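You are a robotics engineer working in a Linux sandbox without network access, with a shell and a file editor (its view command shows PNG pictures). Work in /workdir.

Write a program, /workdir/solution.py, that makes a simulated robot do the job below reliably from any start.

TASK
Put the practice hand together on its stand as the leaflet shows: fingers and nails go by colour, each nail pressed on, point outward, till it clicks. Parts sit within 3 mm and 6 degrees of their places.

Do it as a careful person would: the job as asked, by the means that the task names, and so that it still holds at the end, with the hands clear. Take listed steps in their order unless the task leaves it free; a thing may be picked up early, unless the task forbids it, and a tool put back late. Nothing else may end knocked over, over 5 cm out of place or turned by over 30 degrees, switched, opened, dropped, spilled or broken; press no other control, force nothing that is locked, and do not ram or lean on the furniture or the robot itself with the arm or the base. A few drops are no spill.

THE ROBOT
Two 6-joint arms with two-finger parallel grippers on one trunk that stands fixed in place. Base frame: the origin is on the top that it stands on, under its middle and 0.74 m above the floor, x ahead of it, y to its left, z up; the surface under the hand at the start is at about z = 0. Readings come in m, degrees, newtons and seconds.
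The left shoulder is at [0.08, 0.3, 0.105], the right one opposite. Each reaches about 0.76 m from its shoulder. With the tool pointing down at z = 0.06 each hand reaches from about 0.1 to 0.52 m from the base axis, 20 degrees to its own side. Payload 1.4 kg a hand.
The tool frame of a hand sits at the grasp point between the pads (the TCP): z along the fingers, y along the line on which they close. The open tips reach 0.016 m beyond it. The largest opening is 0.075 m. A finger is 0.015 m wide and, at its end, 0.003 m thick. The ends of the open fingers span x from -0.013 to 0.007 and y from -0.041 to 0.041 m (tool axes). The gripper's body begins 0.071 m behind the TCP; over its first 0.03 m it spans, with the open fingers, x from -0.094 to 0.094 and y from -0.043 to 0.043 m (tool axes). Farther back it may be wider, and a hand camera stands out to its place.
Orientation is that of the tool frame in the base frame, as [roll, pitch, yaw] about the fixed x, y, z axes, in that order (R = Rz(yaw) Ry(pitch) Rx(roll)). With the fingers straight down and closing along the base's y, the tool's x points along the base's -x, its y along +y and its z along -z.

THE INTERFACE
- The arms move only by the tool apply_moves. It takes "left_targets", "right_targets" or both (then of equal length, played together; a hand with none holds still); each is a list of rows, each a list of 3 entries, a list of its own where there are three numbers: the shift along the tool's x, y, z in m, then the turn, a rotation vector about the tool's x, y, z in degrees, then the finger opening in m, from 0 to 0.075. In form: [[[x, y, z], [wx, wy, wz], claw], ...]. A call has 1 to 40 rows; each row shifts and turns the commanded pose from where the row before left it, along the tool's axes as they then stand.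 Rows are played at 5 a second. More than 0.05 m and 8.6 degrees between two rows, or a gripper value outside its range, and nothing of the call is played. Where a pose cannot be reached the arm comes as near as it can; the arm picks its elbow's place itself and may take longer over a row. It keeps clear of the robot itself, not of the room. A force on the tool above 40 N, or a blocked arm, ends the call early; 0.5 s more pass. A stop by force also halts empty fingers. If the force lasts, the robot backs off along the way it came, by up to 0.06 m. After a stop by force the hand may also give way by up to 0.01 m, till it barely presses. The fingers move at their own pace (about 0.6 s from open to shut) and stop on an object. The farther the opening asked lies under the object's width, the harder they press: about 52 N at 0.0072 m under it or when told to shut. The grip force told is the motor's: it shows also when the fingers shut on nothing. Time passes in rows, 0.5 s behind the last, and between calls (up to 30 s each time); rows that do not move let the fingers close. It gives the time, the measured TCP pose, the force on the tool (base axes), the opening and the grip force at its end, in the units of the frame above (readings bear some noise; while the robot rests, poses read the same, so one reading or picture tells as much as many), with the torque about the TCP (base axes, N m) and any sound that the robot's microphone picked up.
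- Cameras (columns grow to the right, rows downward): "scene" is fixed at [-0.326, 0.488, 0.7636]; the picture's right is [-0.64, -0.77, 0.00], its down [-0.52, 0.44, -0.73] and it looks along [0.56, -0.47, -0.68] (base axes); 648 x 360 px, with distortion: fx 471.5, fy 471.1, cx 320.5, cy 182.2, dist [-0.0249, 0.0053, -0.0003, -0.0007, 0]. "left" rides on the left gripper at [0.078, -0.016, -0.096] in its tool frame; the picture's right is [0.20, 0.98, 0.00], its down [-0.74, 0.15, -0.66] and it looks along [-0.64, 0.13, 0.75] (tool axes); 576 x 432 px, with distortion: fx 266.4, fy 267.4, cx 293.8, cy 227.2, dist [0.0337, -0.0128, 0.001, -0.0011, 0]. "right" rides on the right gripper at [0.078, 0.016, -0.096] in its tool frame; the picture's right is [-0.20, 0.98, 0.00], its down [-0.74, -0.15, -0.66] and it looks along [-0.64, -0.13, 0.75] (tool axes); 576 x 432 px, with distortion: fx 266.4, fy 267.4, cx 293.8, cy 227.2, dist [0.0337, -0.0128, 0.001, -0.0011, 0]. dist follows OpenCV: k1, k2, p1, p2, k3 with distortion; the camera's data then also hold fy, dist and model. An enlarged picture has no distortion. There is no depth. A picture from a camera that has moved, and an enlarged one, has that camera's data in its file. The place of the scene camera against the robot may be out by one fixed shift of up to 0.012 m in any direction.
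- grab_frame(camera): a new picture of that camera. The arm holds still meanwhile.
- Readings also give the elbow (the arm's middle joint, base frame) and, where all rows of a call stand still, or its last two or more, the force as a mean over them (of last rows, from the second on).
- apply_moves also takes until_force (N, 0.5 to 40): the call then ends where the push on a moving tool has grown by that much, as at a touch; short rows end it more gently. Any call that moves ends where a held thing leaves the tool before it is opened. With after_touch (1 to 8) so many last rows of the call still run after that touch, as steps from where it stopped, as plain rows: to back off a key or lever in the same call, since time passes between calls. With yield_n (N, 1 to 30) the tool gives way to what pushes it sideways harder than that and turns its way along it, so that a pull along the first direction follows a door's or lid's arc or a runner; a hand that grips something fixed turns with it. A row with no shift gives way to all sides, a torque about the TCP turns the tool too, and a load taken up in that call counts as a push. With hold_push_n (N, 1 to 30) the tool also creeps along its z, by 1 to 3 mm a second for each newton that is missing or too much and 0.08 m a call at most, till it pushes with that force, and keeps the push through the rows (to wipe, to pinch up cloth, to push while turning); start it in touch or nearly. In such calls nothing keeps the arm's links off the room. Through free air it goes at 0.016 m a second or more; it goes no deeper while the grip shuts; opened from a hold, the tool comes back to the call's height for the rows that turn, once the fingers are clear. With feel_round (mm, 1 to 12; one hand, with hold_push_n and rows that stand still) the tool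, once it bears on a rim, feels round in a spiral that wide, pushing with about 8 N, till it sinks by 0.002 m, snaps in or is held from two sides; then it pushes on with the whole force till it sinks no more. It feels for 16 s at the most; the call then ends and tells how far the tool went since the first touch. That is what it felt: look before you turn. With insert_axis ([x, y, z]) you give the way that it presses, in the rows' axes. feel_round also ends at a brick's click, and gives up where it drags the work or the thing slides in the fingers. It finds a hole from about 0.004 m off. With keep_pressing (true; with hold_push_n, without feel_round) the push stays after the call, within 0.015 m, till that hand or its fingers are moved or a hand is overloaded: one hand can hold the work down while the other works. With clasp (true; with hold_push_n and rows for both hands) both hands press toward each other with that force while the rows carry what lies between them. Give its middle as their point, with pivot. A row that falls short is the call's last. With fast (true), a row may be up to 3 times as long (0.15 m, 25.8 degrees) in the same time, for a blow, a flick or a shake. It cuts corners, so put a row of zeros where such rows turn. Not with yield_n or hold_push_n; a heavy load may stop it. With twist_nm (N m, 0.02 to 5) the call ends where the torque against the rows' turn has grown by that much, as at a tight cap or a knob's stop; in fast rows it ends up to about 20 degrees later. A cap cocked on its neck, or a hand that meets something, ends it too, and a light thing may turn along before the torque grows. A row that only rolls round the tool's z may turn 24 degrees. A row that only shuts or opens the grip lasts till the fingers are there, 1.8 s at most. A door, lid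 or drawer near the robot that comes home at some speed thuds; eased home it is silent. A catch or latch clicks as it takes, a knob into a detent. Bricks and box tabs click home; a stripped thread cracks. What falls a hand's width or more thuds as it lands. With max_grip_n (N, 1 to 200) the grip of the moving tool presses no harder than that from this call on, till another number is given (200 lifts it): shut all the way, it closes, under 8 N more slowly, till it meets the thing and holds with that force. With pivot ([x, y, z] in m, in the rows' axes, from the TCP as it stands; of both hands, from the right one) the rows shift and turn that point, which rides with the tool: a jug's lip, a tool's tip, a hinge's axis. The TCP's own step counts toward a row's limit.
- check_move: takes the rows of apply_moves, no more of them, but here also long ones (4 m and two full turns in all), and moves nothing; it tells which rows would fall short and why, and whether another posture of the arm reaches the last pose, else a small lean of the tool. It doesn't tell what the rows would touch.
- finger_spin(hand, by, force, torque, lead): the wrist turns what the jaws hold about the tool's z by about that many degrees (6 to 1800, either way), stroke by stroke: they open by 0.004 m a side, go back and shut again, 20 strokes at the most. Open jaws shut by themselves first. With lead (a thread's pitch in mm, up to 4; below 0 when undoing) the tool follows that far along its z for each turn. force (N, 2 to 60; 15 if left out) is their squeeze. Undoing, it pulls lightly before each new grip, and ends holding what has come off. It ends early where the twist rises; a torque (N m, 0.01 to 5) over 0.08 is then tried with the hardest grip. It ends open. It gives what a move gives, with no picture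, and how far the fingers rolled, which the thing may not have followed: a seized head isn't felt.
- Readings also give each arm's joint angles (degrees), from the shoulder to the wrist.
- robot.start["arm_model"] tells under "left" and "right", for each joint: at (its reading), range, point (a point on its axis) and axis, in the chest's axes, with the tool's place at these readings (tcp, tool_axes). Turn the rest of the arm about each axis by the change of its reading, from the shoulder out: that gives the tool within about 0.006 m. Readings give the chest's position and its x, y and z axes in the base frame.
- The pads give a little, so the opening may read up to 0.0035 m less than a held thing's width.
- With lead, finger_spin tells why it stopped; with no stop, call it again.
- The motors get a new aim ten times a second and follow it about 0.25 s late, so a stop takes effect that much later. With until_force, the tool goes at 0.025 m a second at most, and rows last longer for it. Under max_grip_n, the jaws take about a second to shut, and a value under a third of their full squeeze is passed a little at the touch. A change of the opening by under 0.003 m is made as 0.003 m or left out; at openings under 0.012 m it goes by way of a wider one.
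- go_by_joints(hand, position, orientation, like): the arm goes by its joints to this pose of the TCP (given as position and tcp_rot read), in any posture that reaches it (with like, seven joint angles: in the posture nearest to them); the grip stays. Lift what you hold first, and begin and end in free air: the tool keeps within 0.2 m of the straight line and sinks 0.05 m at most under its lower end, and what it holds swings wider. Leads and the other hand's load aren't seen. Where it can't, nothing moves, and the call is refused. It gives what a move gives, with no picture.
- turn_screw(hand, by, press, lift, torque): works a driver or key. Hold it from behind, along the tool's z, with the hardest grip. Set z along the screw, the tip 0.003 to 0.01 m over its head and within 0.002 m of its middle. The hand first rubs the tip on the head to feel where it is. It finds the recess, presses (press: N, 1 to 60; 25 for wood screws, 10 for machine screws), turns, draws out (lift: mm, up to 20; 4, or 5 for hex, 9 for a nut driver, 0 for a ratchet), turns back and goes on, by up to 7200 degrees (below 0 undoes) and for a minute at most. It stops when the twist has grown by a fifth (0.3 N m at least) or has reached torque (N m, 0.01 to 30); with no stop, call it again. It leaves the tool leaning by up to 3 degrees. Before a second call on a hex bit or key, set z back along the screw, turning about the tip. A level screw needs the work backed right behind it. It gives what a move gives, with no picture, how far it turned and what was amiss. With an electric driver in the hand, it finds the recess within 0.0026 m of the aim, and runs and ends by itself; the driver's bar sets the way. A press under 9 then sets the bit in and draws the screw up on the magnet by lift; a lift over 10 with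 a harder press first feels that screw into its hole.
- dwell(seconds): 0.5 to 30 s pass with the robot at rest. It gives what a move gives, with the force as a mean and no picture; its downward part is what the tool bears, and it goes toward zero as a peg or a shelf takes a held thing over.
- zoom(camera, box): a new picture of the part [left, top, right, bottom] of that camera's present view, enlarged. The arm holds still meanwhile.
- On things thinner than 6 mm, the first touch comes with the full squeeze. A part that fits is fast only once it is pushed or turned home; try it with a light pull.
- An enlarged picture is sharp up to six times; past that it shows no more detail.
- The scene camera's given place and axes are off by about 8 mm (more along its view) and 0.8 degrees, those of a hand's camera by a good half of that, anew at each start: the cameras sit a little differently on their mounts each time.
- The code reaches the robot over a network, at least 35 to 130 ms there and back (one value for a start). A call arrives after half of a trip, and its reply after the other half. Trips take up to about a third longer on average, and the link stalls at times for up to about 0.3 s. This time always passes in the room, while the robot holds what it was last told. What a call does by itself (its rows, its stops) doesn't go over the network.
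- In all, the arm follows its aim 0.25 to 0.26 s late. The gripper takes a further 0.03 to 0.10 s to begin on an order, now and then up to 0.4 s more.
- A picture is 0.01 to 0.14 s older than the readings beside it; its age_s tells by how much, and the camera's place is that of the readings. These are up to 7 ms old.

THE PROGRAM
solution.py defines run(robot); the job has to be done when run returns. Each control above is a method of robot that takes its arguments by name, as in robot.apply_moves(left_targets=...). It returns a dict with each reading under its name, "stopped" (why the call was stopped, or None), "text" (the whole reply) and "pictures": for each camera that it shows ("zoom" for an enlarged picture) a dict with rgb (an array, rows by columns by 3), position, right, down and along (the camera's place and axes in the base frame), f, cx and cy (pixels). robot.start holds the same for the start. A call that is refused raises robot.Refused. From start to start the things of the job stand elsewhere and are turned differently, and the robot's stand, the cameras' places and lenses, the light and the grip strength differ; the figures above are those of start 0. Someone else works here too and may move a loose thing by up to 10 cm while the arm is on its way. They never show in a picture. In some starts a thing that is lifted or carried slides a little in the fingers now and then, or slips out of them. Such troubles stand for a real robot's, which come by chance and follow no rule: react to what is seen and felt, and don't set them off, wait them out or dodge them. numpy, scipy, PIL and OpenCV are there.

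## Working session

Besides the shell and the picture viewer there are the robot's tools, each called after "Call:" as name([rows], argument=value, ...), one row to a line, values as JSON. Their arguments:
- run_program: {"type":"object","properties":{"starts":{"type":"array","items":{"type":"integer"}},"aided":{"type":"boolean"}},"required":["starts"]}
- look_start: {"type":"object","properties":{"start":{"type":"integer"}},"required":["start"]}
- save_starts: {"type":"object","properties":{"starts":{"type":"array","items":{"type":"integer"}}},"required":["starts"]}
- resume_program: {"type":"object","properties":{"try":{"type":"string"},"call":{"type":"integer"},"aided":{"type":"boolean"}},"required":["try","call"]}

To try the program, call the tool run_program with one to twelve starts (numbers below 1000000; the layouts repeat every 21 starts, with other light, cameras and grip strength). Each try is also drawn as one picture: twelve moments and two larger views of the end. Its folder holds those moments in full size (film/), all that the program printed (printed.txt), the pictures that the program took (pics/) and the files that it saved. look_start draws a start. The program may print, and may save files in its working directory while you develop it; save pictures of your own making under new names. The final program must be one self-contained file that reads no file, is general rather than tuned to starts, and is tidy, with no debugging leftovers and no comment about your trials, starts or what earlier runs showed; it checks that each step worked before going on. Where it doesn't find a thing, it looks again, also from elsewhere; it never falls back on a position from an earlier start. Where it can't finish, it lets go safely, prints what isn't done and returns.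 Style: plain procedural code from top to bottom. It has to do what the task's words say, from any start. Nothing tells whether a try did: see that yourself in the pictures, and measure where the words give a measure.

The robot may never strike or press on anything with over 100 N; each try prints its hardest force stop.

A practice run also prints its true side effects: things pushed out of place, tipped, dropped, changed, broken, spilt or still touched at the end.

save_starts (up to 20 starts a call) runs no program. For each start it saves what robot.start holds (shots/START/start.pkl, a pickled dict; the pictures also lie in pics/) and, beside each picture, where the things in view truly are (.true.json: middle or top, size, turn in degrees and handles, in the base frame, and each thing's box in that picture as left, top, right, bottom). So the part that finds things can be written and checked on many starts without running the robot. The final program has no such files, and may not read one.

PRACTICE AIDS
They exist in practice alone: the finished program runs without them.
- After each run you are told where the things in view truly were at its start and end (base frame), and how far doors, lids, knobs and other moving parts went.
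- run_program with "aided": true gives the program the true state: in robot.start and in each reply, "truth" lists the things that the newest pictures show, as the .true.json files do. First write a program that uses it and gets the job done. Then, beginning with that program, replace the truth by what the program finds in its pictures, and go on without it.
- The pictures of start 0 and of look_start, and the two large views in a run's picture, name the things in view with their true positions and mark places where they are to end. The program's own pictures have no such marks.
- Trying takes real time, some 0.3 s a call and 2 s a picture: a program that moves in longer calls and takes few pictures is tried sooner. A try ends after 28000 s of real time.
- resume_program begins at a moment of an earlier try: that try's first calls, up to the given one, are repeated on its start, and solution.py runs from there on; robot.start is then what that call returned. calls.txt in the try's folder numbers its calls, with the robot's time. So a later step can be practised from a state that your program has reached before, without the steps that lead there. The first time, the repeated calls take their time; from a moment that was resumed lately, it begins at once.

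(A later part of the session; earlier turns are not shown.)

View /workdir/runs/052_start506/film.png

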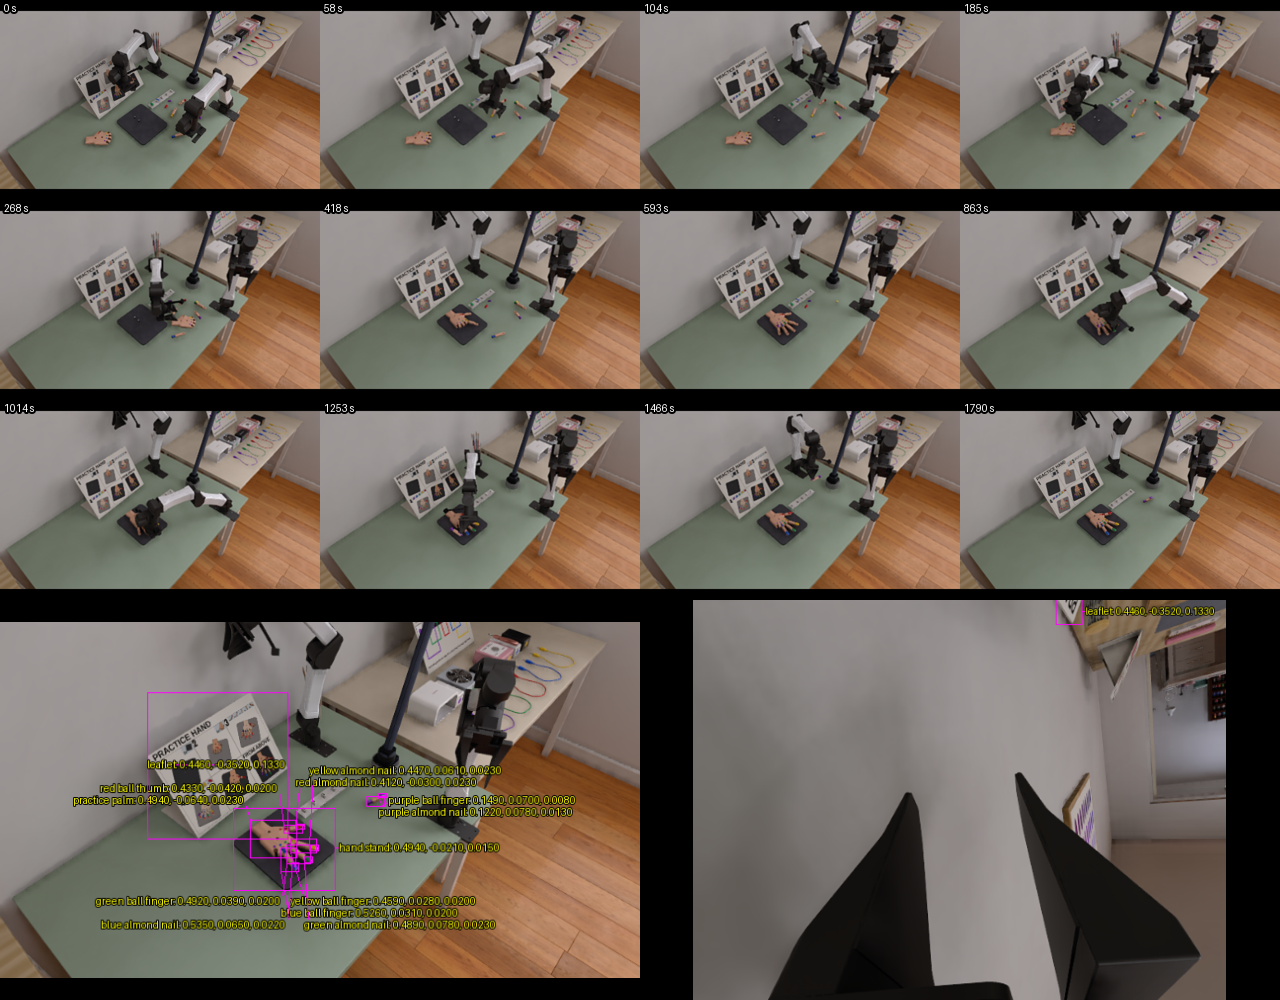

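```bash
cd /workdir && ls && wc -l src/*.py && cat src/85_handling.py
```

```text
__pycache__
ba1.py
ba2.py
ba3.py
ba4.py
ba5.py
ba6.py
build.py
cal1.py
cal2.py
col1.py
core.py
dev.py
e.py
e1.py
e2.py
ed.py
ex.py
f1.py
f2.py
g1.py
g2.py
hl1.py
hx.py
k1.py
k2.py
k3.py
k4.py
k5.py
k6.py
kin.py
lab.py
lf1.py
lf2.py
lf3.py
lf4.py
lg.sh
ls2.py
ls_truth.py
m_fing.py
m_nail.py
m_nail2.py
m_palm.py
m_palm2.py
m_stand.py
mock.py
mont.py
n1.py
n2.py
n3.py
n4.py
n5.py
n6.py
n7.py
o1.py
o10.py
o11.py
o12.py
o2.py
o3.py
o4.py
o5.py
o6.py
o7.py
o8.py
o9.py
off.py
p1.py
p2.py
p3.py
p4.py
p5.py
p6.py
p7.py
p8.py
p9.py
pics
pr1.py
pre.sh
q1.py
q2.py
r2.py
r_fing.py
refine.py
release.py
release_1.py
release_2.py
rp1.py
runs
shots
sl.sh
sol_chain.py
sol_dev.py
sol_keep.py
sol_nails.py
sol_palm.py
solution.py
src
src_033
src_037
src_040
src_041
src_042
src_049
src_052
src_old1
src_old2
src_old3
st.sh
start0
sv1.py
t1.py
t10.py
t11.py
t2.py
t3.py
t4.py
t5.py
t6.py
t7.py
t8.py
t9.py
v
   137 src/10_geometry.py
   222 src/20_shapes.py
   100 src/30_arm.py
   125 src/40_filter.py
   278 src/50_seeing.py
   219 src/60_moving.py
   190 src/70_room.py
   125 src/74_spotting.py
   321 src/75_finding.py
   146 src/80_planning.py
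   311 src/85_handling.py
   189 src/86_helping.py
    55 src/90_job.py
   185 src/95_run.py
  2603 total


# ---------------------------------------------------------------- handling

def reaches(arm, tool):
    return joint_room(readings_for(arm, tool)) > -JOINT_RESERVE / 2


def above(arm, tool, height):
    """A pose straight above a tool pose, or one drawn back from there where the arm cannot reach that."""
    ways = [raised(tool @ shift(z=-share * height), (1 - 0.7 * share) * height) for share in (0, 0.35, 0.7, 1)]
    return next((way for way in ways if reaches(arm, way)), tool)


def come_over(job, arm, body, tool):
    """Travel to above a tool pose for a part."""
    park(job, other_arm(job, arm))
    arm.tried = tool
    low = above(arm, tool, HANDLING[body.kind].rise)
    travel(job, arm, path_through(arm, [above(arm, low, 0.025)])[0])


def rise(job, arm, height):
    """Lift the tool straight, or by shoulder and elbow where a joint's limit forbids that."""
    tools = line_between(tool_pose(arm), above(arm, tool_pose(arm), height), 0.008)
    path = readings_for(arm, tools)
    if len(path) < 2 or joint_room(path).min() < -JOINT_RESERVE:
        slopes = point_slopes(arm, TIP)[Z] * (0, 1, 1, 0, 0, 0)
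        path = np.linspace(arm.q, np.clip(arm.q + height * slopes / (slopes @ slopes), JOINT_LOW, JOINT_HIGH), 6)[1:]
    follow(job, arm, path)


def expect(job, arm, body):
    """Look at a thing that the next move depends on, if it should show."""
    if len(marks_in_view(job, arm.camera, body).points) < 12 or look_at(job, arm.camera, body):
        return
    loosen(job, body, spread(4, 4, 1, 1, 1, 2))
    if not look_at(job, arm.camera, body, least_match=0.7):
        body.seen = False
        raise Setback(f"the {body.name} is not where it was")


def check_load(job, arm):
    """Measure how a part lies in the jaws, where it may have slid or swung. If that fails, it is to be put down."""
    body = arm.load
    for slide in (1, 4):
        loosen(job, body, slide * spread(0.8, 0.05, 0.8, 0.6, 3, 0.3), PAD)
        if look_at(job, arm.camera, body, least_match=0.45 + 0.06 * slide):
            return True
    arm.misses += 50
    return False


def shut_on(job, arm, body, least, most, squeeze):
    """Shut the jaws on a part, and see that they stop within a range of openings."""
    arm.gape = arm.grip
    set_opening(job, arm, 0.0, squeeze)
    say('shut', arm.opening * 1000, tr(body))
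    if not least < arm.opening < most:
        body.seen = False
        raise Setback(f"the jaws missed the {body.name}")
    arm.width, arm.misses, body.seated, body.clicked = arm.opening, 0, False, False
    attach(job, body, arm, spread(0.8, 0.5, 0.8, 6, 3, 3))


def square_up(body, site):
    """Take in that the pads have turned and shifted a part until a site of it lies evenly between them."""
    across = (body.pose @ site)[:3, Y]
    turn = np.cross(across, (0, np.sign(across[Y]), 0))
    body.pose = nudged(shift(*PAD), np.r_[0, 0, 0, turn]) @ shift(*-PAD) @ body.pose
    body.pose = shift(y=-(body.pose @ site)[Y, 3]) @ body.pose


def take_hold(job, arm, body, width):
    """Take a part across its middle, where it is about so wide."""
    shut_on(job, arm, body, 0.7 * width - 2 * MM, width + 4 * MM, HANDLING[body.kind].squeeze)
    middle = carry(inverse(body.pose), [PAD])[0] * (0, 1, 0) + middle_of(body) * (0, 0, 1)
    body.pose = shift(y=-carry(body.pose, [middle])[0, Y]) @ body.pose
    if body.kind == "palm":
        square_up(body, shift(*middle) @ spin(Z, np.pi / 2))
        body.shape = palm_shape(arm.opening / MM)


def reach_down(job, arm, body, grasp, opening, short):
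    """Bring the jaws by eye to a pose in a part's frame. Over a short last stretch they may touch it."""
    arm.grip, job.handled = opening, job.handled + 1
    come_over(job, arm, body, body.pose @ grasp)
    expect(job, arm, body)
    glide(job, arm, above(arm, body.pose @ grasp, HANDLING[body.kind].rise))
    look_at(job, arm.camera, body)
    glide(job, arm, raised(body.pose @ grasp, short + MM), 0.006)
    home_in(job, arm, PAD, carry(body.pose @ grasp, [PAD])[0], 0.5 * MM if short or body.kind == "nail" else MM, short)
    if short:
        sink(job, arm, short)


def pick(job, arm, body, grasp, width):
    reach_down(job, arm, body, grasp, opening_for(width), 0)
    take_hold(job, arm, body, width)
    rise(job, arm, HANDLING[body.kind].rise)
    check_load(job, arm)


def let_go(job, arm):
    """Open the jaws, rise clear of the part and see how it lies."""
    body = arm.load
    set_opening(job, arm, min(arm.width + (0.02 if body.kind == "palm" else 0.009), arm.gape))
    detach(job, arm, np.zeros(6))
    loosen(job, body, spread(1, 1, 2, 4, 4, 3), spot_at(arm, PAD))
    review(job, arm, body)


def review(job, arm, body):
    """Rise clear of a part that was worked on, and look at it."""
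    rise(job, arm, HANDLING[body.kind].rise)
    set_opening(job, arm, max(arm.grip, 0.05))
    body.seen = look_at(job, arm.camera, body, least_match=0.75 if body.kind == "nail" else 0.55)
    if body.seen:
        body.seated = in_seat(body)
        say('review', body.name, mmdeg(offset_of(body)), toff(body))
        settle(job, body)


def put_down(job, arm, spot):
    """Put the load down at a pose, unless it swings so far on the way that another has to be chosen."""
    body, held = arm.load, arm.load.pose
    come_over(job, arm, body, spot @ inverse(held))
    check_load(job, arm)
    if length(step_between(held, body.pose)[3:]) < 10 * DEG:
        glide(job, arm, raised(spot @ inverse(body.pose), 0.015))
        lower_load(job, arm)


def lower_load(job, arm):
    """Set the load down on whatever lies straight below it."""
    def room_below():
        points = np.vstack([corners_of(arm.load), carry(tool_pose(arm), jaw_points(arm.opening))])
        return (points[:, Z] - heights[cells_of(points, FINE)]).min()

    heights = survey_room(job).heights
    glide(job, arm, raised(tool_pose(arm), 4 * MM - room_below()), 0.006)
    sink(job, arm, room_below() + MM)
    let_go(job, arm)


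def share_in_view(job, arm, q, body):
    """What share of a body's marks, the sharp ones counting most, an arm's camera would see at joint angles."""
    present, arm.q = arm.q, q
    line = marks_in_view(job, arm.camera, body)
    arm.q = present
    return np.sum(line.noise ** -2.0) / sum(part.count * part.noise ** -2 for part in body.shape.marks)


def approach_seat(job, arm, seat):
    """Come over a seat, on the way looking at its parent from a place where the load does not hide it."""
    body = arm.load
    park(job, other_arm(job, arm))
    loosen(job, body.parent, spread(0.7, 0.7, 0, 0, 0, 0.4))
    steps = job.random.uniform(-1, 1, (400, 6)) * spread(110, 110, 20, 15, 15, 20) * np.linspace(0, 1, 400)[:, None] ** 0.6
    q = readings_for(arm, raised(nudged(place_of(body.parent) @ seat @ inverse(body.pose), steps), 0.05))
    usable = joint_room(q) > 0
    usable[usable] = travel_gaps(job, survey_room(job), arm, q[usable])[0] > 0.012
    tried = np.flatnonzero(usable)[::usable.sum() // 50 + 1]
    if len(tried):
        shares = np.array([share_in_view(job, arm, q[k], body.parent) for k in tried])
        best = tried[np.argmax(np.sqrt(np.minimum(shares, 0.5)) - 2 * length(steps[tried, :3]) - 0.2 * length(steps[tried, 3:]))]
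        say('peek', body.name, '%.2f' % shares[0], 'best %.0f' % (1000 * length(steps[best, :3])), '%.2f' % shares[tried == best][0])
        travel(job, arm, q[best])
        expect(job, arm, body.parent)
    come_over(job, arm, body, place_of(body.parent) @ seat @ inverse(body.pose))


def aim_at_seat(job, arm, seat, retry):
    """Bring the held part from above its parent to just over a seat on it, by eye. A miss may have moved the parent."""
    body = arm.load
    handling = HANDLING[body.kind]

    def goal():
        return place_of(body.parent) @ seat

    glide(job, arm, raised(goal() @ inverse(body.pose), handling.rise))
    if not check_load(job, arm):
        raise Setback(f"the {body.name} has shifted in the jaws")
    if retry:
        expect(job, arm, body.parent)
    else:
        look_at(job, arm.camera, body.parent)
    glide(job, arm, raised(goal() @ inverse(body.pose), handling.hover + MM), 0.006)
    for again in (True, False):
        key, drop = carry(body.pose, [handling.key])[0], 3.5 * MM
        home_in(job, arm, key, carry(raised(goal(), handling.hover - drop), [handling.key])[0], 0.25 * MM, drop)
        if again:
            look_at(job, arm.camera, body.parent)
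    return key


def offset_of(body):
    """How far a part is shifted and turned from its seat, in the seat's axes."""
    key = shift(*HANDLING[body.kind].key)
    return step_between(key, inverse(seat_of(body)) @ place_of(body) @ key)


def in_seat(body):
    if body.parent is None or body.parent.pose is None:
        return False
    offset = offset_of(body)
    highest = 5 * MM if body.kind == "nail" and not body.clicked else 6.5 * MM
    return length(offset[:2]) < 4 * MM and offset[Z] < highest and length(offset[3:5]) < 14 * DEG


def caught(body):
    """Whether a finger's ball is so deep in its socket that lifting it could take the palm along."""
    offset = offset_of(body)
    return body.kind == "finger" and length(offset[:2]) < 9 * MM and offset[Z] < 8 * MM and length(offset[3:5]) < 25 * DEG


def set_in(job, arm, seat):
    """Lower the held palm onto its pins, or the held finger into its socket; where it sticks, try a little aside."""
    body = arm.load
    inward = 0.7 * (body.kind == "finger")
    for retry, (across, along) in enumerate(((0, 0), (0, -1.8), (0, 1.8), (1.8, 0), (-1.8, 0), (0, -3.6))):
        key = aim_at_seat(job, arm, seat @ shift(across * MM, (along - inward) * MM), retry)
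        sink(job, arm, 8 * MM)
        glide(job, arm, raised(place_of(body.parent) @ seat @ inverse(body.pose), -MM), 0.003, free=False)
        press(job, arm, key, (3, 6))
        if body.kind == "finger":
            loosen(job, body, spread(1, 0.1, 1, 1, 5, 1), PAD)
            look_at(job, arm.camera, body)
        say('set in', across, along, mmdeg(offset_of(body)), toff(body))
        if offset_of(body)[Z] < 8 * MM:
            let_go(job, arm)
            return
        loosen(job, body.parent, spread(1, 1, 0, 0, 0, 0.5))
        glide(job, arm, raised(place_of(body.parent) @ seat @ inverse(body.pose), HANDLING[body.kind].rise), 0.006, free=False)
    raise Setback(f"the {body.name} did not go in")


def press_on(job, arm, seat):
    """Press the held nail's tab into its finger's slot, trying a little to each side if it stands on the rim."""
    body = arm.load
    for retry, (across, along) in enumerate(((0, 0), (0, 0), (0.7, 0), (-0.7, 0), (0, 0.8), (0, -0.8))):
        key = aim_at_seat(job, arm, shift(across * MM, along * MM) @ seat, retry)
        sink(job, arm, offset_of(body)[Z] - TAB_DEPTH * MM + MM)
        say('before', mmdeg(offset_of(body)), toff(body))
        if length(offset_of(body)[:2]) > 1.3 * MM + np.hypot(across, along) * MM and not body.clicked:
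            continue
        press(job, arm, key, (3, 6, 10, 14, 18, 22))
        say('pressed', across, along, body.clicked, mmdeg(offset_of(body)), toff(body))
        if not body.clicked and in_seat(body) and offset_of(body)[Z] < 4.3 * MM:
            press(job, arm, key, (10, 20, 26, 30, 34))
            say('harder', body.clicked, mmdeg(offset_of(body)), toff(body))
        if body.clicked or in_seat(body) and offset_of(body)[Z] < 4.3 * MM:
            let_go(job, arm)
            return
        loosen(job, body.parent, spread(0.2, 0.2, 0.1, 0.3, 0.3, 0.5))
    raise Setback(f"the {body.name} did not go in")


def press_home(job, body):
    """Push a nail that stands in its slot down until it clicks, with the shut jaws right over its tab.

    Their end keeps the nail level where it lies flat along the nail's back; else a corner has to do.
    """
    turns, tilts, leans = combinations((-90, 90), np.arange(-45, 46, 9), np.arange(-32, 33, 4))
    tools = spin(Z, turns * DEG) @ spin(X, leans * DEG) @ DOWN @ spin(Y, tilts * DEG)
    ends = carry(tools, TIP + np.c_[1.1 + 5.5 * np.sign(-tilts), 1.5 * np.sign(-leans), 0 * tilts][:, None] * MM)[:, 0]
    tools = shift(0, TAB_MIDDLE * MM, NAIL_TOP * MM) @ spin(X, -1.5 * DEG) @ shift(*-ends.T) @ tools
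    room, costs = survey_room(job, [body]), 3 * (tilts != 0) + (tilts / 30) ** 2 + (leans / 20) ** 2
    costs = [costs + strain(room, arm, body, seat_of(body) @ tools, JOINT_RESERVE / 2, shut=True) for arm in job.arms]
    arm, tool = cheapest(job, np.array(costs), tools)
    say('press_home', arm.side, euler(tool))
    body.pose = nudged(body.pose, step_between(body.pose, seat_of(body)) * (0, 0, 0, 1, 1, 1))
    reach_down(job, arm, body, raised(tool, -MM), 0.0, 4 * MM)
    press(job, arm, TIP, (2, 5, 10, 15, 20, 24, 28, 32, 35))
    loosen(job, body, spread(0.5, 0.5, 3, 3, 3, 1))
    loosen(job, body.parent, spread(0.2, 0.2, 0.1, 0.3, 0.3, 1))
    review(job, arm, body)


def straighten(job, body):
    """Swivel a finger in its socket until it lies and points the way it should."""
    body.nudges += 1
    grasps, room = grasps_of(body), survey_room(job, family_of(job, body))
    costs = [seat_costs(room, arm, body, grasps.tools, JOINT_RESERVE / 2)[2] + grasps.costs for arm in job.arms]
    arm, grasp = cheapest(job, np.array(costs), grasps.tools)
    reach_down(job, arm, body, grasp, opening_for(HANDLING["finger"].width), 0)
    look_at(job, arm.camera, body.parent)
    take_hold(job, arm, body, HANDLING["finger"].width)
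    check_load(job, arm)
    glide(job, arm, seat_of(body) @ inverse(body.pose), 0.003, free=False)
    home_in(job, arm, PAD, carry(seat_of(body) @ inverse(body.pose), [PAD])[0], 0.5 * MM)
    let_go(job, arm)


def deliver(job, plan, arm):
    """Seat the held part, or else put it down where a better grasp can take it."""
    body = arm.load
    grasp = inverse(body.pose)
    seating = seat_costs(plan.seat_room, arm, body, grasp[None], JOINT_RESERVE / 2)[:, 0]
    spots, resting = ways_down(plan, body)
    resting += strain(plan.room, arm, body, spots @ grasp, JOINT_RESERVE / 2) + 2 * length(spots[:, :3, 3] - place_of(body)[:3, 3])
    say('deliver', euler(grasp), 'seat', seating.min().round(1), 'rest', resting.min().round(1), euler(spots[resting.argmin()])[[0, 1, 4, 5]])
    if not np.isfinite(min(seating.min() + arm.misses, resting.min())):
        lower_load(job, arm)
    elif resting.min() < seating.min() + 2 * arm.misses:
        put_down(job, arm, spots[resting.argmin()])
    else:
        seat = seats_for(body)[0][seating.argmin()]
        arm.misses += 1
        approach_seat(job, arm, seat)
        (press_on if body.kind == "nail" else set_in)(job, arm, seat)
```

```bash
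cd /workdir && cat src/86_helping.py src/90_job.py src/95_run.py
```

```text
# ---------------------------------------------------------------- parts that lie badly

def tab_grasps():
    """Tool poses that take a nail that lies on its back by its tab, and what each costs."""
    turns, tilts, leans = combinations((-90, 90), np.arange(-27, 28, 9), (-8, 0, 8))
    tools = shift(0, TAB_MIDDLE * MM, -MM) @ spin(Y, np.pi) @ jaw_poses(turns * DEG, tilts * DEG, leans * DEG, 0.01)
    return tools, (tilts / 20) ** 2 + (leans / 16) ** 2


def meeting(job, plan, giver, taker):
    """Where a held nail can change hands, low over the table, and the grasp by which it is then taken."""
    body, count = giver.load, 30000
    places = job.random.uniform((0.2, -0.12, 0.04), (0.5, 0.12, 0.12), (count, 3))
    poses = nudged(shift(*places.T), np.c_[0 * places, Rotation.random(count, random_state=job.random).as_rotvec()])
    q = readings_for(giver, poses @ np.array([inverse(body.pose), inverse(body.pose) @ shift(z=-STANDOFF)])[:, None])
    usable = joint_room(q).min(0) > 6 * DEG
    usable[usable] = clearance(plan.room, giver, q[0, usable], 0.01, wide=True)[1] > 0.025
    poses = poses[usable]
    facing = (body.pose @ plan.grasps)[:, Z, Z]
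    suits = (facing < np.cos(125 * DEG)) & (np.abs(plan.grasps[:, Z, Y]) < 0.01)
    grasps, costs = plan.grasps[suits], plan.held[job.arms.index(taker)][suits] + 2 * facing[suits]
    q = readings_for(taker, poses[:, None] @ np.array([grasps, grasps @ shift(z=-STANDOFF)])[:, None])
    usable = joint_room(q).min(0) > 6 * DEG
    usable[usable] = clearance(plan.room, taker, q[0, usable], 0.025, wide=True)[1] > 0.025
    costs = np.where(usable, costs + 25 * poses[:, None, Z, 3], np.inf)
    if not np.isfinite(costs).any():
        raise Setback("the hands cannot meet")
    pose, grasp = np.unravel_index(costs.argmin(), costs.shape)
    return poses[pose], grasps[grasp]


def hand_over(job, plan, giver):
    """Hand a nail that is held by its tab to the other arm, which takes it as usual."""
    body, taker = giver.load, other_arm(job, giver)
    pose, grasp = meeting(job, plan, giver, taker)
    travel(job, giver, readings_for(giver, pose @ inverse(body.pose)))
    check_load(job, giver)
    taker.grip = opening_for(HANDLING["nail"].width)
    travel(job, taker, readings_for(taker, place_of(body) @ grasp @ shift(z=-STANDOFF)))
    for back in (0.025, 0.001):
        expect(job, taker, body)
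        glide(job, taker, place_of(body) @ grasp @ shift(z=-back), 0.006)
    look_at(job, taker.camera, body)
    home_in(job, taker, PAD, carry(place_of(body) @ grasp, [PAD])[0], 0.5 * MM)
    take_hold(job, taker, body, HANDLING["nail"].width)
    giver.load = None
    set_opening(job, giver, (TAB_WIDTH + 2.5) * MM)
    glide(job, giver, tool_pose(giver) @ shift(z=-STANDOFF), 0.006)
    check_load(job, taker)


PINCH_DROP = 0.013
DRAG_FORCE = 12


def pinch_sites(body):
    """Frames in a part, with y across two sides that face away from each other; its width, and the most slant, at each."""
    across, upright = spin(Z, np.pi / 2), spin(X, np.pi / 2)
    if body.kind == "palm":
        sites = [((x, y, 12), spin(Z, (angle + 90) * DEG), width, 55 if width < 10 else 35) for x, y, angle, width in PALM_PINCHES]
    elif body.kind == "finger":
        sites = [((0, share * SLOT_PLACES[body.colour], 7.7), turn, width, 35)
                 for share in (0.5, 0.7) for turn, width in ((across, 17), (upright, 15.4))]
    else:
        sites = [((0, 0, 1.5), np.eye(4), 27.7, 35), ((0, -2.5, 1), across, 15.3, 25),
                 ((0, TAB_MIDDLE, -3), across, TAB_WIDTH, 20), ((0, TAB_MIDDLE, 0.3), upright, 12.2, 15)]
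    frames = [shift(*np.array(place) * MM) @ turn @ spin(Z, half) for place, turn, _, _ in sites for half in (0, np.pi)]
    widths, limits = np.repeat([site[2:] for site in sites], 2, 0).T
    return np.array(frames), widths * MM, limits * DEG


def gap_to_part(body, points):
    """How far points lie outside a part, where the palm's sockets and their slots count as outside."""
    gaps = gap_to_solids(body.shape.solids, points)
    for colour in COLOURS if body.kind == "palm" else ():
        x, y, _ = np.moveaxis(carry(inverse(seat_on_palm(colour)), points), -1, 0)
        gaps = np.max([gaps, SOCKET_RADIUS * MM - np.hypot(x, y), np.minimum(SOCKET_MOUTH * MM / 2 - np.abs(x), y)], 0)
    return gaps


def pinch_merits(room, arm, body, tools, widths, openings, slants, limits):
    """The least of the margins by which pinches can be made, in mm or degrees; tools are in the part's frame."""
    q = readings_for(arm, np.array([body.pose, raised(body.pose, PINCH_DROP)])[:, None, None] @ tools)
    merits = joint_room(q).min(0) / DEG - 100
    usable = merits > -100
    tools, openings = tools[usable], openings[usable]
    widths, slants, limits = (each[usable] for each in np.broadcast_arrays(widths, slants, limits))
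    bites = carry(tools, PAD + np.multiply.outer(widths / 2 - 2.5 * MM, [(0, -1, 0), (0, 1, 0)]))
    openings = np.array([openings, widths / np.cos(slants) + 7 * MM])
    jaws = carry(tools, jaw_points(openings))
    higher_tip = np.max([carry(body.pose, jaw)[..., Z].min(-1) for jaw in np.split(jaws[0], 2, 1)], 0)
    margins = np.array([merits[usable] + 100, clearance(room, arm, q[0, usable], openings[0])[0] / MM + 1,
                        gap_to_part(body, jaws).min((0, 2)) / MM, 0.5 - gap_to_part(body, bites).max(-1) / MM,
                        (0.8 * corners_of(body)[:, Z].max() - higher_tip) / MM, (limits - slants) / (10 * DEG)])
    merits[usable] = -np.log(np.exp(-np.maximum(margins, -80)).sum(0))
    return merits


def best_pinch(job, room, arm, body):
    """Search every site for its best pinch, by keeping the better ones of many and varying them."""
    sites, widths, limits = (each[:, None] for each in pinch_sites(body))
    low, high = np.array([(-10 * MM, -6 * MM, -0.8, -0.8, -np.pi, 7 * MM), (10 * MM, 6 * MM, 0.8, 0.8, np.pi, 16 * MM)])
    trials = job.random.uniform(low, high, (len(sites), 1500, 6))
    for share in np.geomspace(0.15, 0.01, 12):
        along, up, turns, leans, tilts, spare = np.moveaxis(trials, -1, 0)
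        slants = np.hypot(turns, leans)
        openings = np.minimum(widths / np.cos(slants) + spare, WIDE_OPEN)
        tools = sites @ shift(along, 0, up) @ spin(Z, turns) @ spin(X, leans) @ spin(Y, tilts + np.pi) @ shift(*-PAD)
        merits = pinch_merits(room, arm, body, tools, widths, openings, slants, limits)
        kept = np.take_along_axis(trials, np.argsort(-merits)[:, :12, None], 1)
        steps = job.random.normal(0, share, (len(sites), 240, 6)) * np.minimum(high - low, 1.2)
        trials = np.hstack([kept, np.clip(np.repeat(kept, 20, 1) + steps, low, high)])
    best = np.unravel_index(merits.argmax(), merits.shape)
    return Record(arm=arm, merit=merits[best], site=sites[best[0], 0], grasp=tools[best], opening=openings[best])


def slide_for(job, room, body):
    """The shift along a clear stretch of table that best begins a part's way to an arm; None if there is little to gain."""
    crowded = cv2.dilate(((room.heights > 0) | ~job.table).astype(np.uint8), disc(12 * MM / FINE)[1])
    crowded |= cv2.distanceTransform((room.heights < 0.04).astype(np.uint8), cv2.DIST_L2, 5) * FINE < 0.03
    places, place = map_points(COARSE), body.pose[:3, 3]
    tolls = crowded[cells_of(places[:, :, None] + carry(body.pose, body.shape.points) - place, FINE)].mean(-1)
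    distances = np.min([length(places - arm.foot) for arm in job.arms], 0)
    near = 0.635 - 0.01 * sum(len(arm.failures) for arm in job.arms)
    to_go = 0.3 * np.maximum(distances, 0.5) + 1.5 * np.maximum(distances - near, 0) + 2 * tolls
    for _ in range(50):
        to_go = np.minimum(to_go, -grey_dilation(-to_go, structure=-0.2 * COARSE * np.sqrt(disc(1)[0])) + 0.1 * tolls)
    angles, spans = combinations(np.arange(0, 360, 5) * DEG, np.linspace(0, 0.16, 9))
    slides = spans[:, None] * np.c_[np.cos(angles), np.sin(angles), 0 * spans]
    swept = cells_of(place + np.multiply.outer(np.linspace(0.1, 1.1, 12), slides), COARSE)
    costs = to_go[cells_of(place + slides, COARSE)] + spans * (0.1 + 20 * tolls[swept].mean(0))
    H.map = Record(crowded=crowded, to_go=to_go, gain=costs[0] - costs.min())
    return slides[costs.argmin()] if costs.min() < costs[0] - 0.004 else None


def drag(job, plan, palm, slide):
    """Slide the palm to a better place, with a corner of the shut jaws pressed into one of its holes."""
    count, room = 20000, survey_room(job)
    turns, leans, rolls = job.random.uniform((-np.pi, 0, -np.pi), (np.pi, 62 * DEG, np.pi), (count, 3)).T
    tools = spin(Z, turns) @ spin(X, leans) @ spin(Z, rolls) @ DOWN
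    ends = carry(tools, jaw_points(0.0))
    ends = ends[np.arange(count), ends[..., Z].argmin(1)]
    tools = shift(0, job.random.choice(HOLES, count) * MM, (PALM_TOP - 2) * MM) @ shift(*-ends.T) @ tools
    along = shift(*np.outer(slide, (0, 0.5, 1)))[:, None] @ palm.pose @ tools
    costs = [strain(room, arm, palm, raised(along[0], 3 * MM), JOINT_RESERVE / 2, shut=True)
             + strain(plan.room, arm, palm, along[1:], JOINT_RESERVE / 2, shut=True).sum(0) for arm in job.arms]
    arm, tool = cheapest(job, costs + 4 * np.maximum(tools[:, Z, X], -0.5), tools)
    say('drag', arm.side, slide * 1000, euler(tool), tr(palm))
    reach_down(job, arm, palm, tool, 0.0, 6 * MM)
    start, palm.seen, job.stand.seen = tool_pose(arm), False, False
    end, way = shift(*slide) @ start, unit(slide)
    for pull in (0, 2):
        push(job, arm, [start] * 2, TIP, pull * way - DRAG_FORCE * UP)
    say('pressed', tr(palm), spot_at(arm, TIP) * 1000)
    push(job, arm, line_between(start, end, 0.005), TIP, 3 * way - DRAG_FORCE * UP)
    say('dragged', tr(palm), spot_at(arm, TIP) * 1000)
    for pull in np.arange(4, 10):
        if (end - tool_pose(arm))[:3, 3] @ way > 8 * MM:
            push(job, arm, [end] * 2, TIP, pull * way - DRAG_FORCE * UP)
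            say('pulled', pull, tr(palm), spot_at(arm, TIP) * 1000)
    push(job, arm, [tool_pose(arm)] * 2, TIP, 0 * UP)
    assume(job, palm, shift(*(tool_pose(arm) - start)[:2, 3]) @ palm.pose, spread(25, 25, 1, 1, 1, 15))
    rise(job, arm, 0.04)


def pinch(job, plan, body):
    """Pick up a part that no usual grasp reaches by any piece of it, just to put it down elsewhere."""
    best = max((best_pinch(job, plan.room, arm, body) for arm in job.arms), key=lambda each: each.merit)
    say('pinch', best.arm.side, 'merit %.1f opening %.0f' % (best.merit, best.opening * 1000), euler(best.grasp), carry(best.grasp, [PAD]) * 1000)
    doubtful = best.merit < 1.2 + len(best.arm.failures) / 2
    slide = slide_for(job, plan.room, body) if body is job.palm and doubtful else None
    if slide is not None:
        drag(job, plan, body, slide)
        return
    if best.merit < -2.5:
        raise Setback(f"the {body.name} is out of reach")
    arm = best.arm
    reach_down(job, arm, body, best.grasp, best.opening, PINCH_DROP if body.kind == "palm" else 0)
    say('down', mmdeg(step_between(body.pose @ best.grasp, tool_pose(arm))), tr(body))
    if spot_at(arm, PAD)[Z] - carry(body.pose @ best.grasp, [PAD])[0, Z] > 4 * MM:
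        raise Setback(f"the jaws stand on the {body.name}")
    shut_on(job, arm, body, 2 * MM, best.opening, 50 if body.kind == "palm" else 25)
    square_up(body, best.site)
    arm.misses = 50
    rise(job, arm, HANDLING[body.kind].rise)
    check_load(job, arm)
    say('lifted', tr(body), best.arm.opening * 1000)

# ---------------------------------------------------------------- the job

def new_camera(job, name):
    picture = job.robot.start["pictures"][name]
    camera = new_body(job, name, "camera")
    camera.focal, camera.centre = picture["f"], np.array([picture["cx"], picture["cy"]])
    camera.size = np.array(picture["rgb"].shape[1::-1], float)
    camera.nominal, camera.gains, camera.brightness = picture_pose(picture), np.ones(3, np.float32), 0.55
    return camera


def add_arm(job, side, foot):
    start = job.robot.start
    read, base = read_pose(start, side), shift(*foot, SHOULDER_HEIGHT)
    opening = float(np.clip(start[side + "_opening"], 0, WIDE_OPEN))
    q = joints_for(base, read)
    arm = Record(side=side, foot=np.r_[foot, 0], base=base, q=q, aim=q, lead=USUAL_LEAD, band=FRICTION_BAND, adrift=True,
                 play=np.zeros(6), errors=np.r_[np.zeros(12), USUAL_FOOTING], opening=opening, grip=opening,
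                 slots=claim_slots(job, np.r_[BIAS_SPREAD, SLACK_SPREAD, FOOTING_SPREAD]), load=None, width=0.0, gape=opening, misses=0, tried=None, failures=[],
                 angles=start[side + "_joint angles"])
    job.arms.append(arm)
    arm.jaws = new_body(job, side + " jaws", "jaws")
    assume(job, arm.jaws, np.eye(4), np.zeros(6), arm)
    learn(job, job.trunk, arm.jaws, read, certainty(2.5, 2.5, 2.5, np.inf, np.inf, np.inf))
    arm.camera = new_camera(job, side)
    arm.camera.nominal = inverse(read) @ arm.camera.nominal
    assume(job, arm.camera, arm.camera.nominal, spread(5, 5, 5, 0.4, 0.4, 0.4), arm)


def new_job(robot):
    job = Record(robot=robot, covariance=np.zeros((0, 0)), bodies=[], arms=[], time=0.0, handled=0, ground=[],
                 random=np.random.default_rng(0))
    job.trunk = new_body(job, "trunk", "trunk", trunk_shape())
    job.trunk.pose = np.eye(4)
    add_arm(job, "left", (0.06, 0.3))
    add_arm(job, "right", (0.06, -0.3))
    job.scene = new_camera(job, "scene")
    assume(job, job.scene, job.scene.nominal, spread(10, 10, 10, 0.7, 0.7, 0.7))
    job.leaflet = new_body(job, "leaflet", "leaflet", leaflet_shape())
    job.stand = new_body(job, "stand", "stand", stand_shape())
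    job.holder = new_body(job, "tip holder", "holder", holder_shape())
    job.palm = new_body(job, "palm", "palm", palm_shape())
    job.fingers = [new_body(job, colour + " finger", "finger", finger_shape(colour), colour) for colour in COLOURS]
    job.nails = [new_body(job, colour + " nail", "nail", nail_shape(colour), colour) for colour in COLOURS]
    job.palm.parent, job.palm.seat = job.stand, seat_on_stand()
    for finger, nail in zip(job.fingers, job.nails):
        finger.parent, finger.seat = job.palm, seat_on_palm(finger.colour)
        nail.parent, nail.seat = finger, seat_on_finger(nail.colour)
    job.part, job.parts = job.palm, [job.palm] + job.fingers + job.nails
    job.things = [job.leaflet, job.stand, job.holder] + job.parts
    job.table = hull_map(np.array([arm.foot for arm in job.arms]), 0.03)
    map_free_space(job)
    return job


# ---------------------------------------------------------------- the steps

STEP_TIME = 600
JOB_TIME = 3600


def advance(job, body):
    """Take the next step with a part. True once it is seen in its place."""
    if not any(body is each for each in job.things):
        return True
    job.part = body
    for each in (body.parent, body):
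        if not each.seen and not each.hand:
            find(job, each)
    offset, was_seated, body.seated = offset_of(body), body.seated, in_seat(body) and not body.hand
    say('advance', body.name, mmdeg(offset), 'seated', body.seated, 'clicked', body.clicked, tr(body))
    if was_seated and not body.seated:
        body.seated, body.seen, body.parent.seen = True, False, False
    elif body.parent is not job.stand and not body.parent.seated:
        clear_away(job, body.hand) if body.hand else advance(job, body.parent)
    elif body.seated and body.kind == "nail":
        (merge_nail if body.clicked else press_home)(job, body)
    elif body.seated and offset[Z] < 3 * MM and (body is job.palm or abs(offset[5]) < (2 + body.nudges / 2) * DEG):
        return True
    elif not body.hand and caught(body) and (body.seated or body.nudges < 3):
        straighten(job, body)
    else:
        move(job, body)
    return False


def merge_nail(job, nail):
    """From its click on, a nail is seen and handled as a part of its finger."""
    nail.parent.shape = finger_shape(nail.colour, inverse(nail.parent.pose) @ nail.pose)
    nail.pose, job.things = None, [body for body in job.things if body is not nail]


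def take_up(job, plan, body):
    """Pick up a part in the way that suits how it lies."""
    grasps, costs, width = plan.grasps, plan.held, HANDLING[body.kind].width
    if body.kind == "nail" and body.pose[Z, Z] < -0.5:
        (grasps, costs), width = tab_grasps(), TAB_WIDTH * MM
    costs = costs + np.array([strain(plan.room, arm, body, body.pose @ grasps) for arm in job.arms])
    if body.kind == "nail" and abs(body.pose[Z, X]) > 0.45 or not np.isfinite(costs).any():
        pinch(job, plan, body)
    else:
        arm, grasp = cheapest(job, costs, grasps)
        say('pick', arm.side, euler(grasp), 'cost %.1f' % costs.min())
        pick(job, arm, body, grasp, width)


def move(job, body):
    plan = plan_for(job, body)
    if not body.hand:
        take_up(job, plan, body)
    if not body.hand:
        return
    if body.kind == "nail" and body.pose[Z, Z] > 0.5 and body.hand.width < 2 * TAB_WIDTH * MM and body.hand.misses < 3:
        body.hand.misses += 1
        hand_over(job, plan, body.hand)
    deliver(job, plan, body.hand)


def recover(job):
    """Free the hands from whatever they touch."""
    for arm in job.arms:
        if arm.load is not None and (arm.load.clicked or in_seat(arm.load)):
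            let_go(job, arm)
        elif tool_pose(arm)[Z, 3] < 0.08:
            if arm.load is None and arm.grip == 0:
                set_opening(job, arm, arm.opening + 8 * MM)
            rise(job, arm, 0.03)


def persist(job, step, subject, tries):
    """Repeat a step until it reports that it is done, freeing the hands after each setback."""
    troubled, end = False, job.time + STEP_TIME
    for arm in job.arms:
        arm.failures = []
    for _ in range(tries):
        for arm in job.arms:
            arm.tried = None
        if job.time > end:
            break
        try:
            if troubled:
                troubled = False
                recover(job)
            if step(job, subject):
                return True
        except (Setback, job.robot.Refused) as setback:
            print(f"Setback: {setback}.")
            say('SETBACK', setback)
            troubled = True
            for arm in job.arms:
                arm.failures += [] if arm.tried is None else [arm.tried]
    return False


def wake(job, arm):
    """Draw an arm in without swinging it, find where its camera sits, and lift it above all that may stand about."""
    renew_aim(job, arm)
    pass_through(job, arm, [np.r_[arm.q[0], LOOKOUT[1:]]])
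    calibrate_camera(job, arm)
    pass_through(job, arm, [np.r_[arm.q[0], PERCH[1:]], parking(arm)])
    return True


def take_stock(job, things):
    """Look about until all things have been glimpsed. The leaflet is the one that the arms must know of."""
    return any(all(body.pose is not None for body in things) for _ in search(job, None)) or job.leaflet.pose is not None


def learn_arm(job, arm):
    """Learn an arm's errors by looking at the same things in several postures, first from afar."""
    landmarks = [body for body in [job.stand, job.palm] + job.fingers if body.pose is not None]
    nearest = sorted(landmarks, key=lambda body: abs(length(body.pose[:3, 3] - arm.foot) - 0.33))[:3]
    used = []
    park(job, other_arm(job, arm))
    for body, distance in zip(nearest + nearest, (0.33, 0.26, 0.22, 0.22, 0.22)):
        direction = take_vantage(job, arm, corners_of(body), distance, used)
        if direction is not None:
            used.append(direction)
            survey(job, wide_view(job, arm.camera, 1))
            look_at(job, arm.camera, body)
    return True


def check_hand(job, parts):
    """Look over the parts on the stand from two sides. What does not show in its place counts as unseen."""
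    used, unseen = [], list(parts)
    for body in parts:
        loosen(job, body, spread(0.5, 0.5, 0.5, 0.5, 0.5, 1.5))
    for _ in range(2):
        camera = go_to_look(job, np.vstack([corners_of(body) for body in parts]), 0.22, used, 55 * DEG)
        for body in parts:
            if look_at(job, camera, body):
                unseen = [each for each in unseen if each is not body]
    for body in unseen:
        body.seen = False
    return True


def clear_away(job, arm):
    if arm.load is not None:
        plan = plan_for(job, arm.load)
        arm.misses = np.inf
        deliver(job, plan, arm)
    park(job, arm)
    return True


def assemble(job):
    """Put each part in its place in the leaflet's order. Returns those that are."""
    done = []
    for body in job.parts:
        if body is job.palm or any(body.parent is each for each in done):
            if persist(job, advance, body, 24 if job.time < JOB_TIME else 1):
                done.append(body)
                say('DONE', body.name, toff(body))
            else:
                say('FAILED', body.name, toff(body))
                for arm in job.arms:
                    persist(job, clear_away, arm, 3)
            checkpoint(job)
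    return done


def run(robot):
    job, done = new_job(robot), []
    if all(persist(job, wake, arm, 3) for arm in job.arms) and persist(job, take_stock, job.things, 2):
        for arm in job.arms:
            persist(job, learn_arm, arm, 2)
        checkpoint(job)
        for _ in range(4):
            handled = job.handled
            done = assemble(job)
            if not done or job.handled == handled or job.time > JOB_TIME:
                break
            persist(job, check_hand, [body for body in done if body.pose is not None], 2)
    for arm in job.arms:
        persist(job, clear_away, arm, 3)
    missing = [body.name for body in job.parts if not any(body is each for each in done)]
    print("Not in place: " + ", ".join(missing) + "." if missing else "The hand is together.")
```

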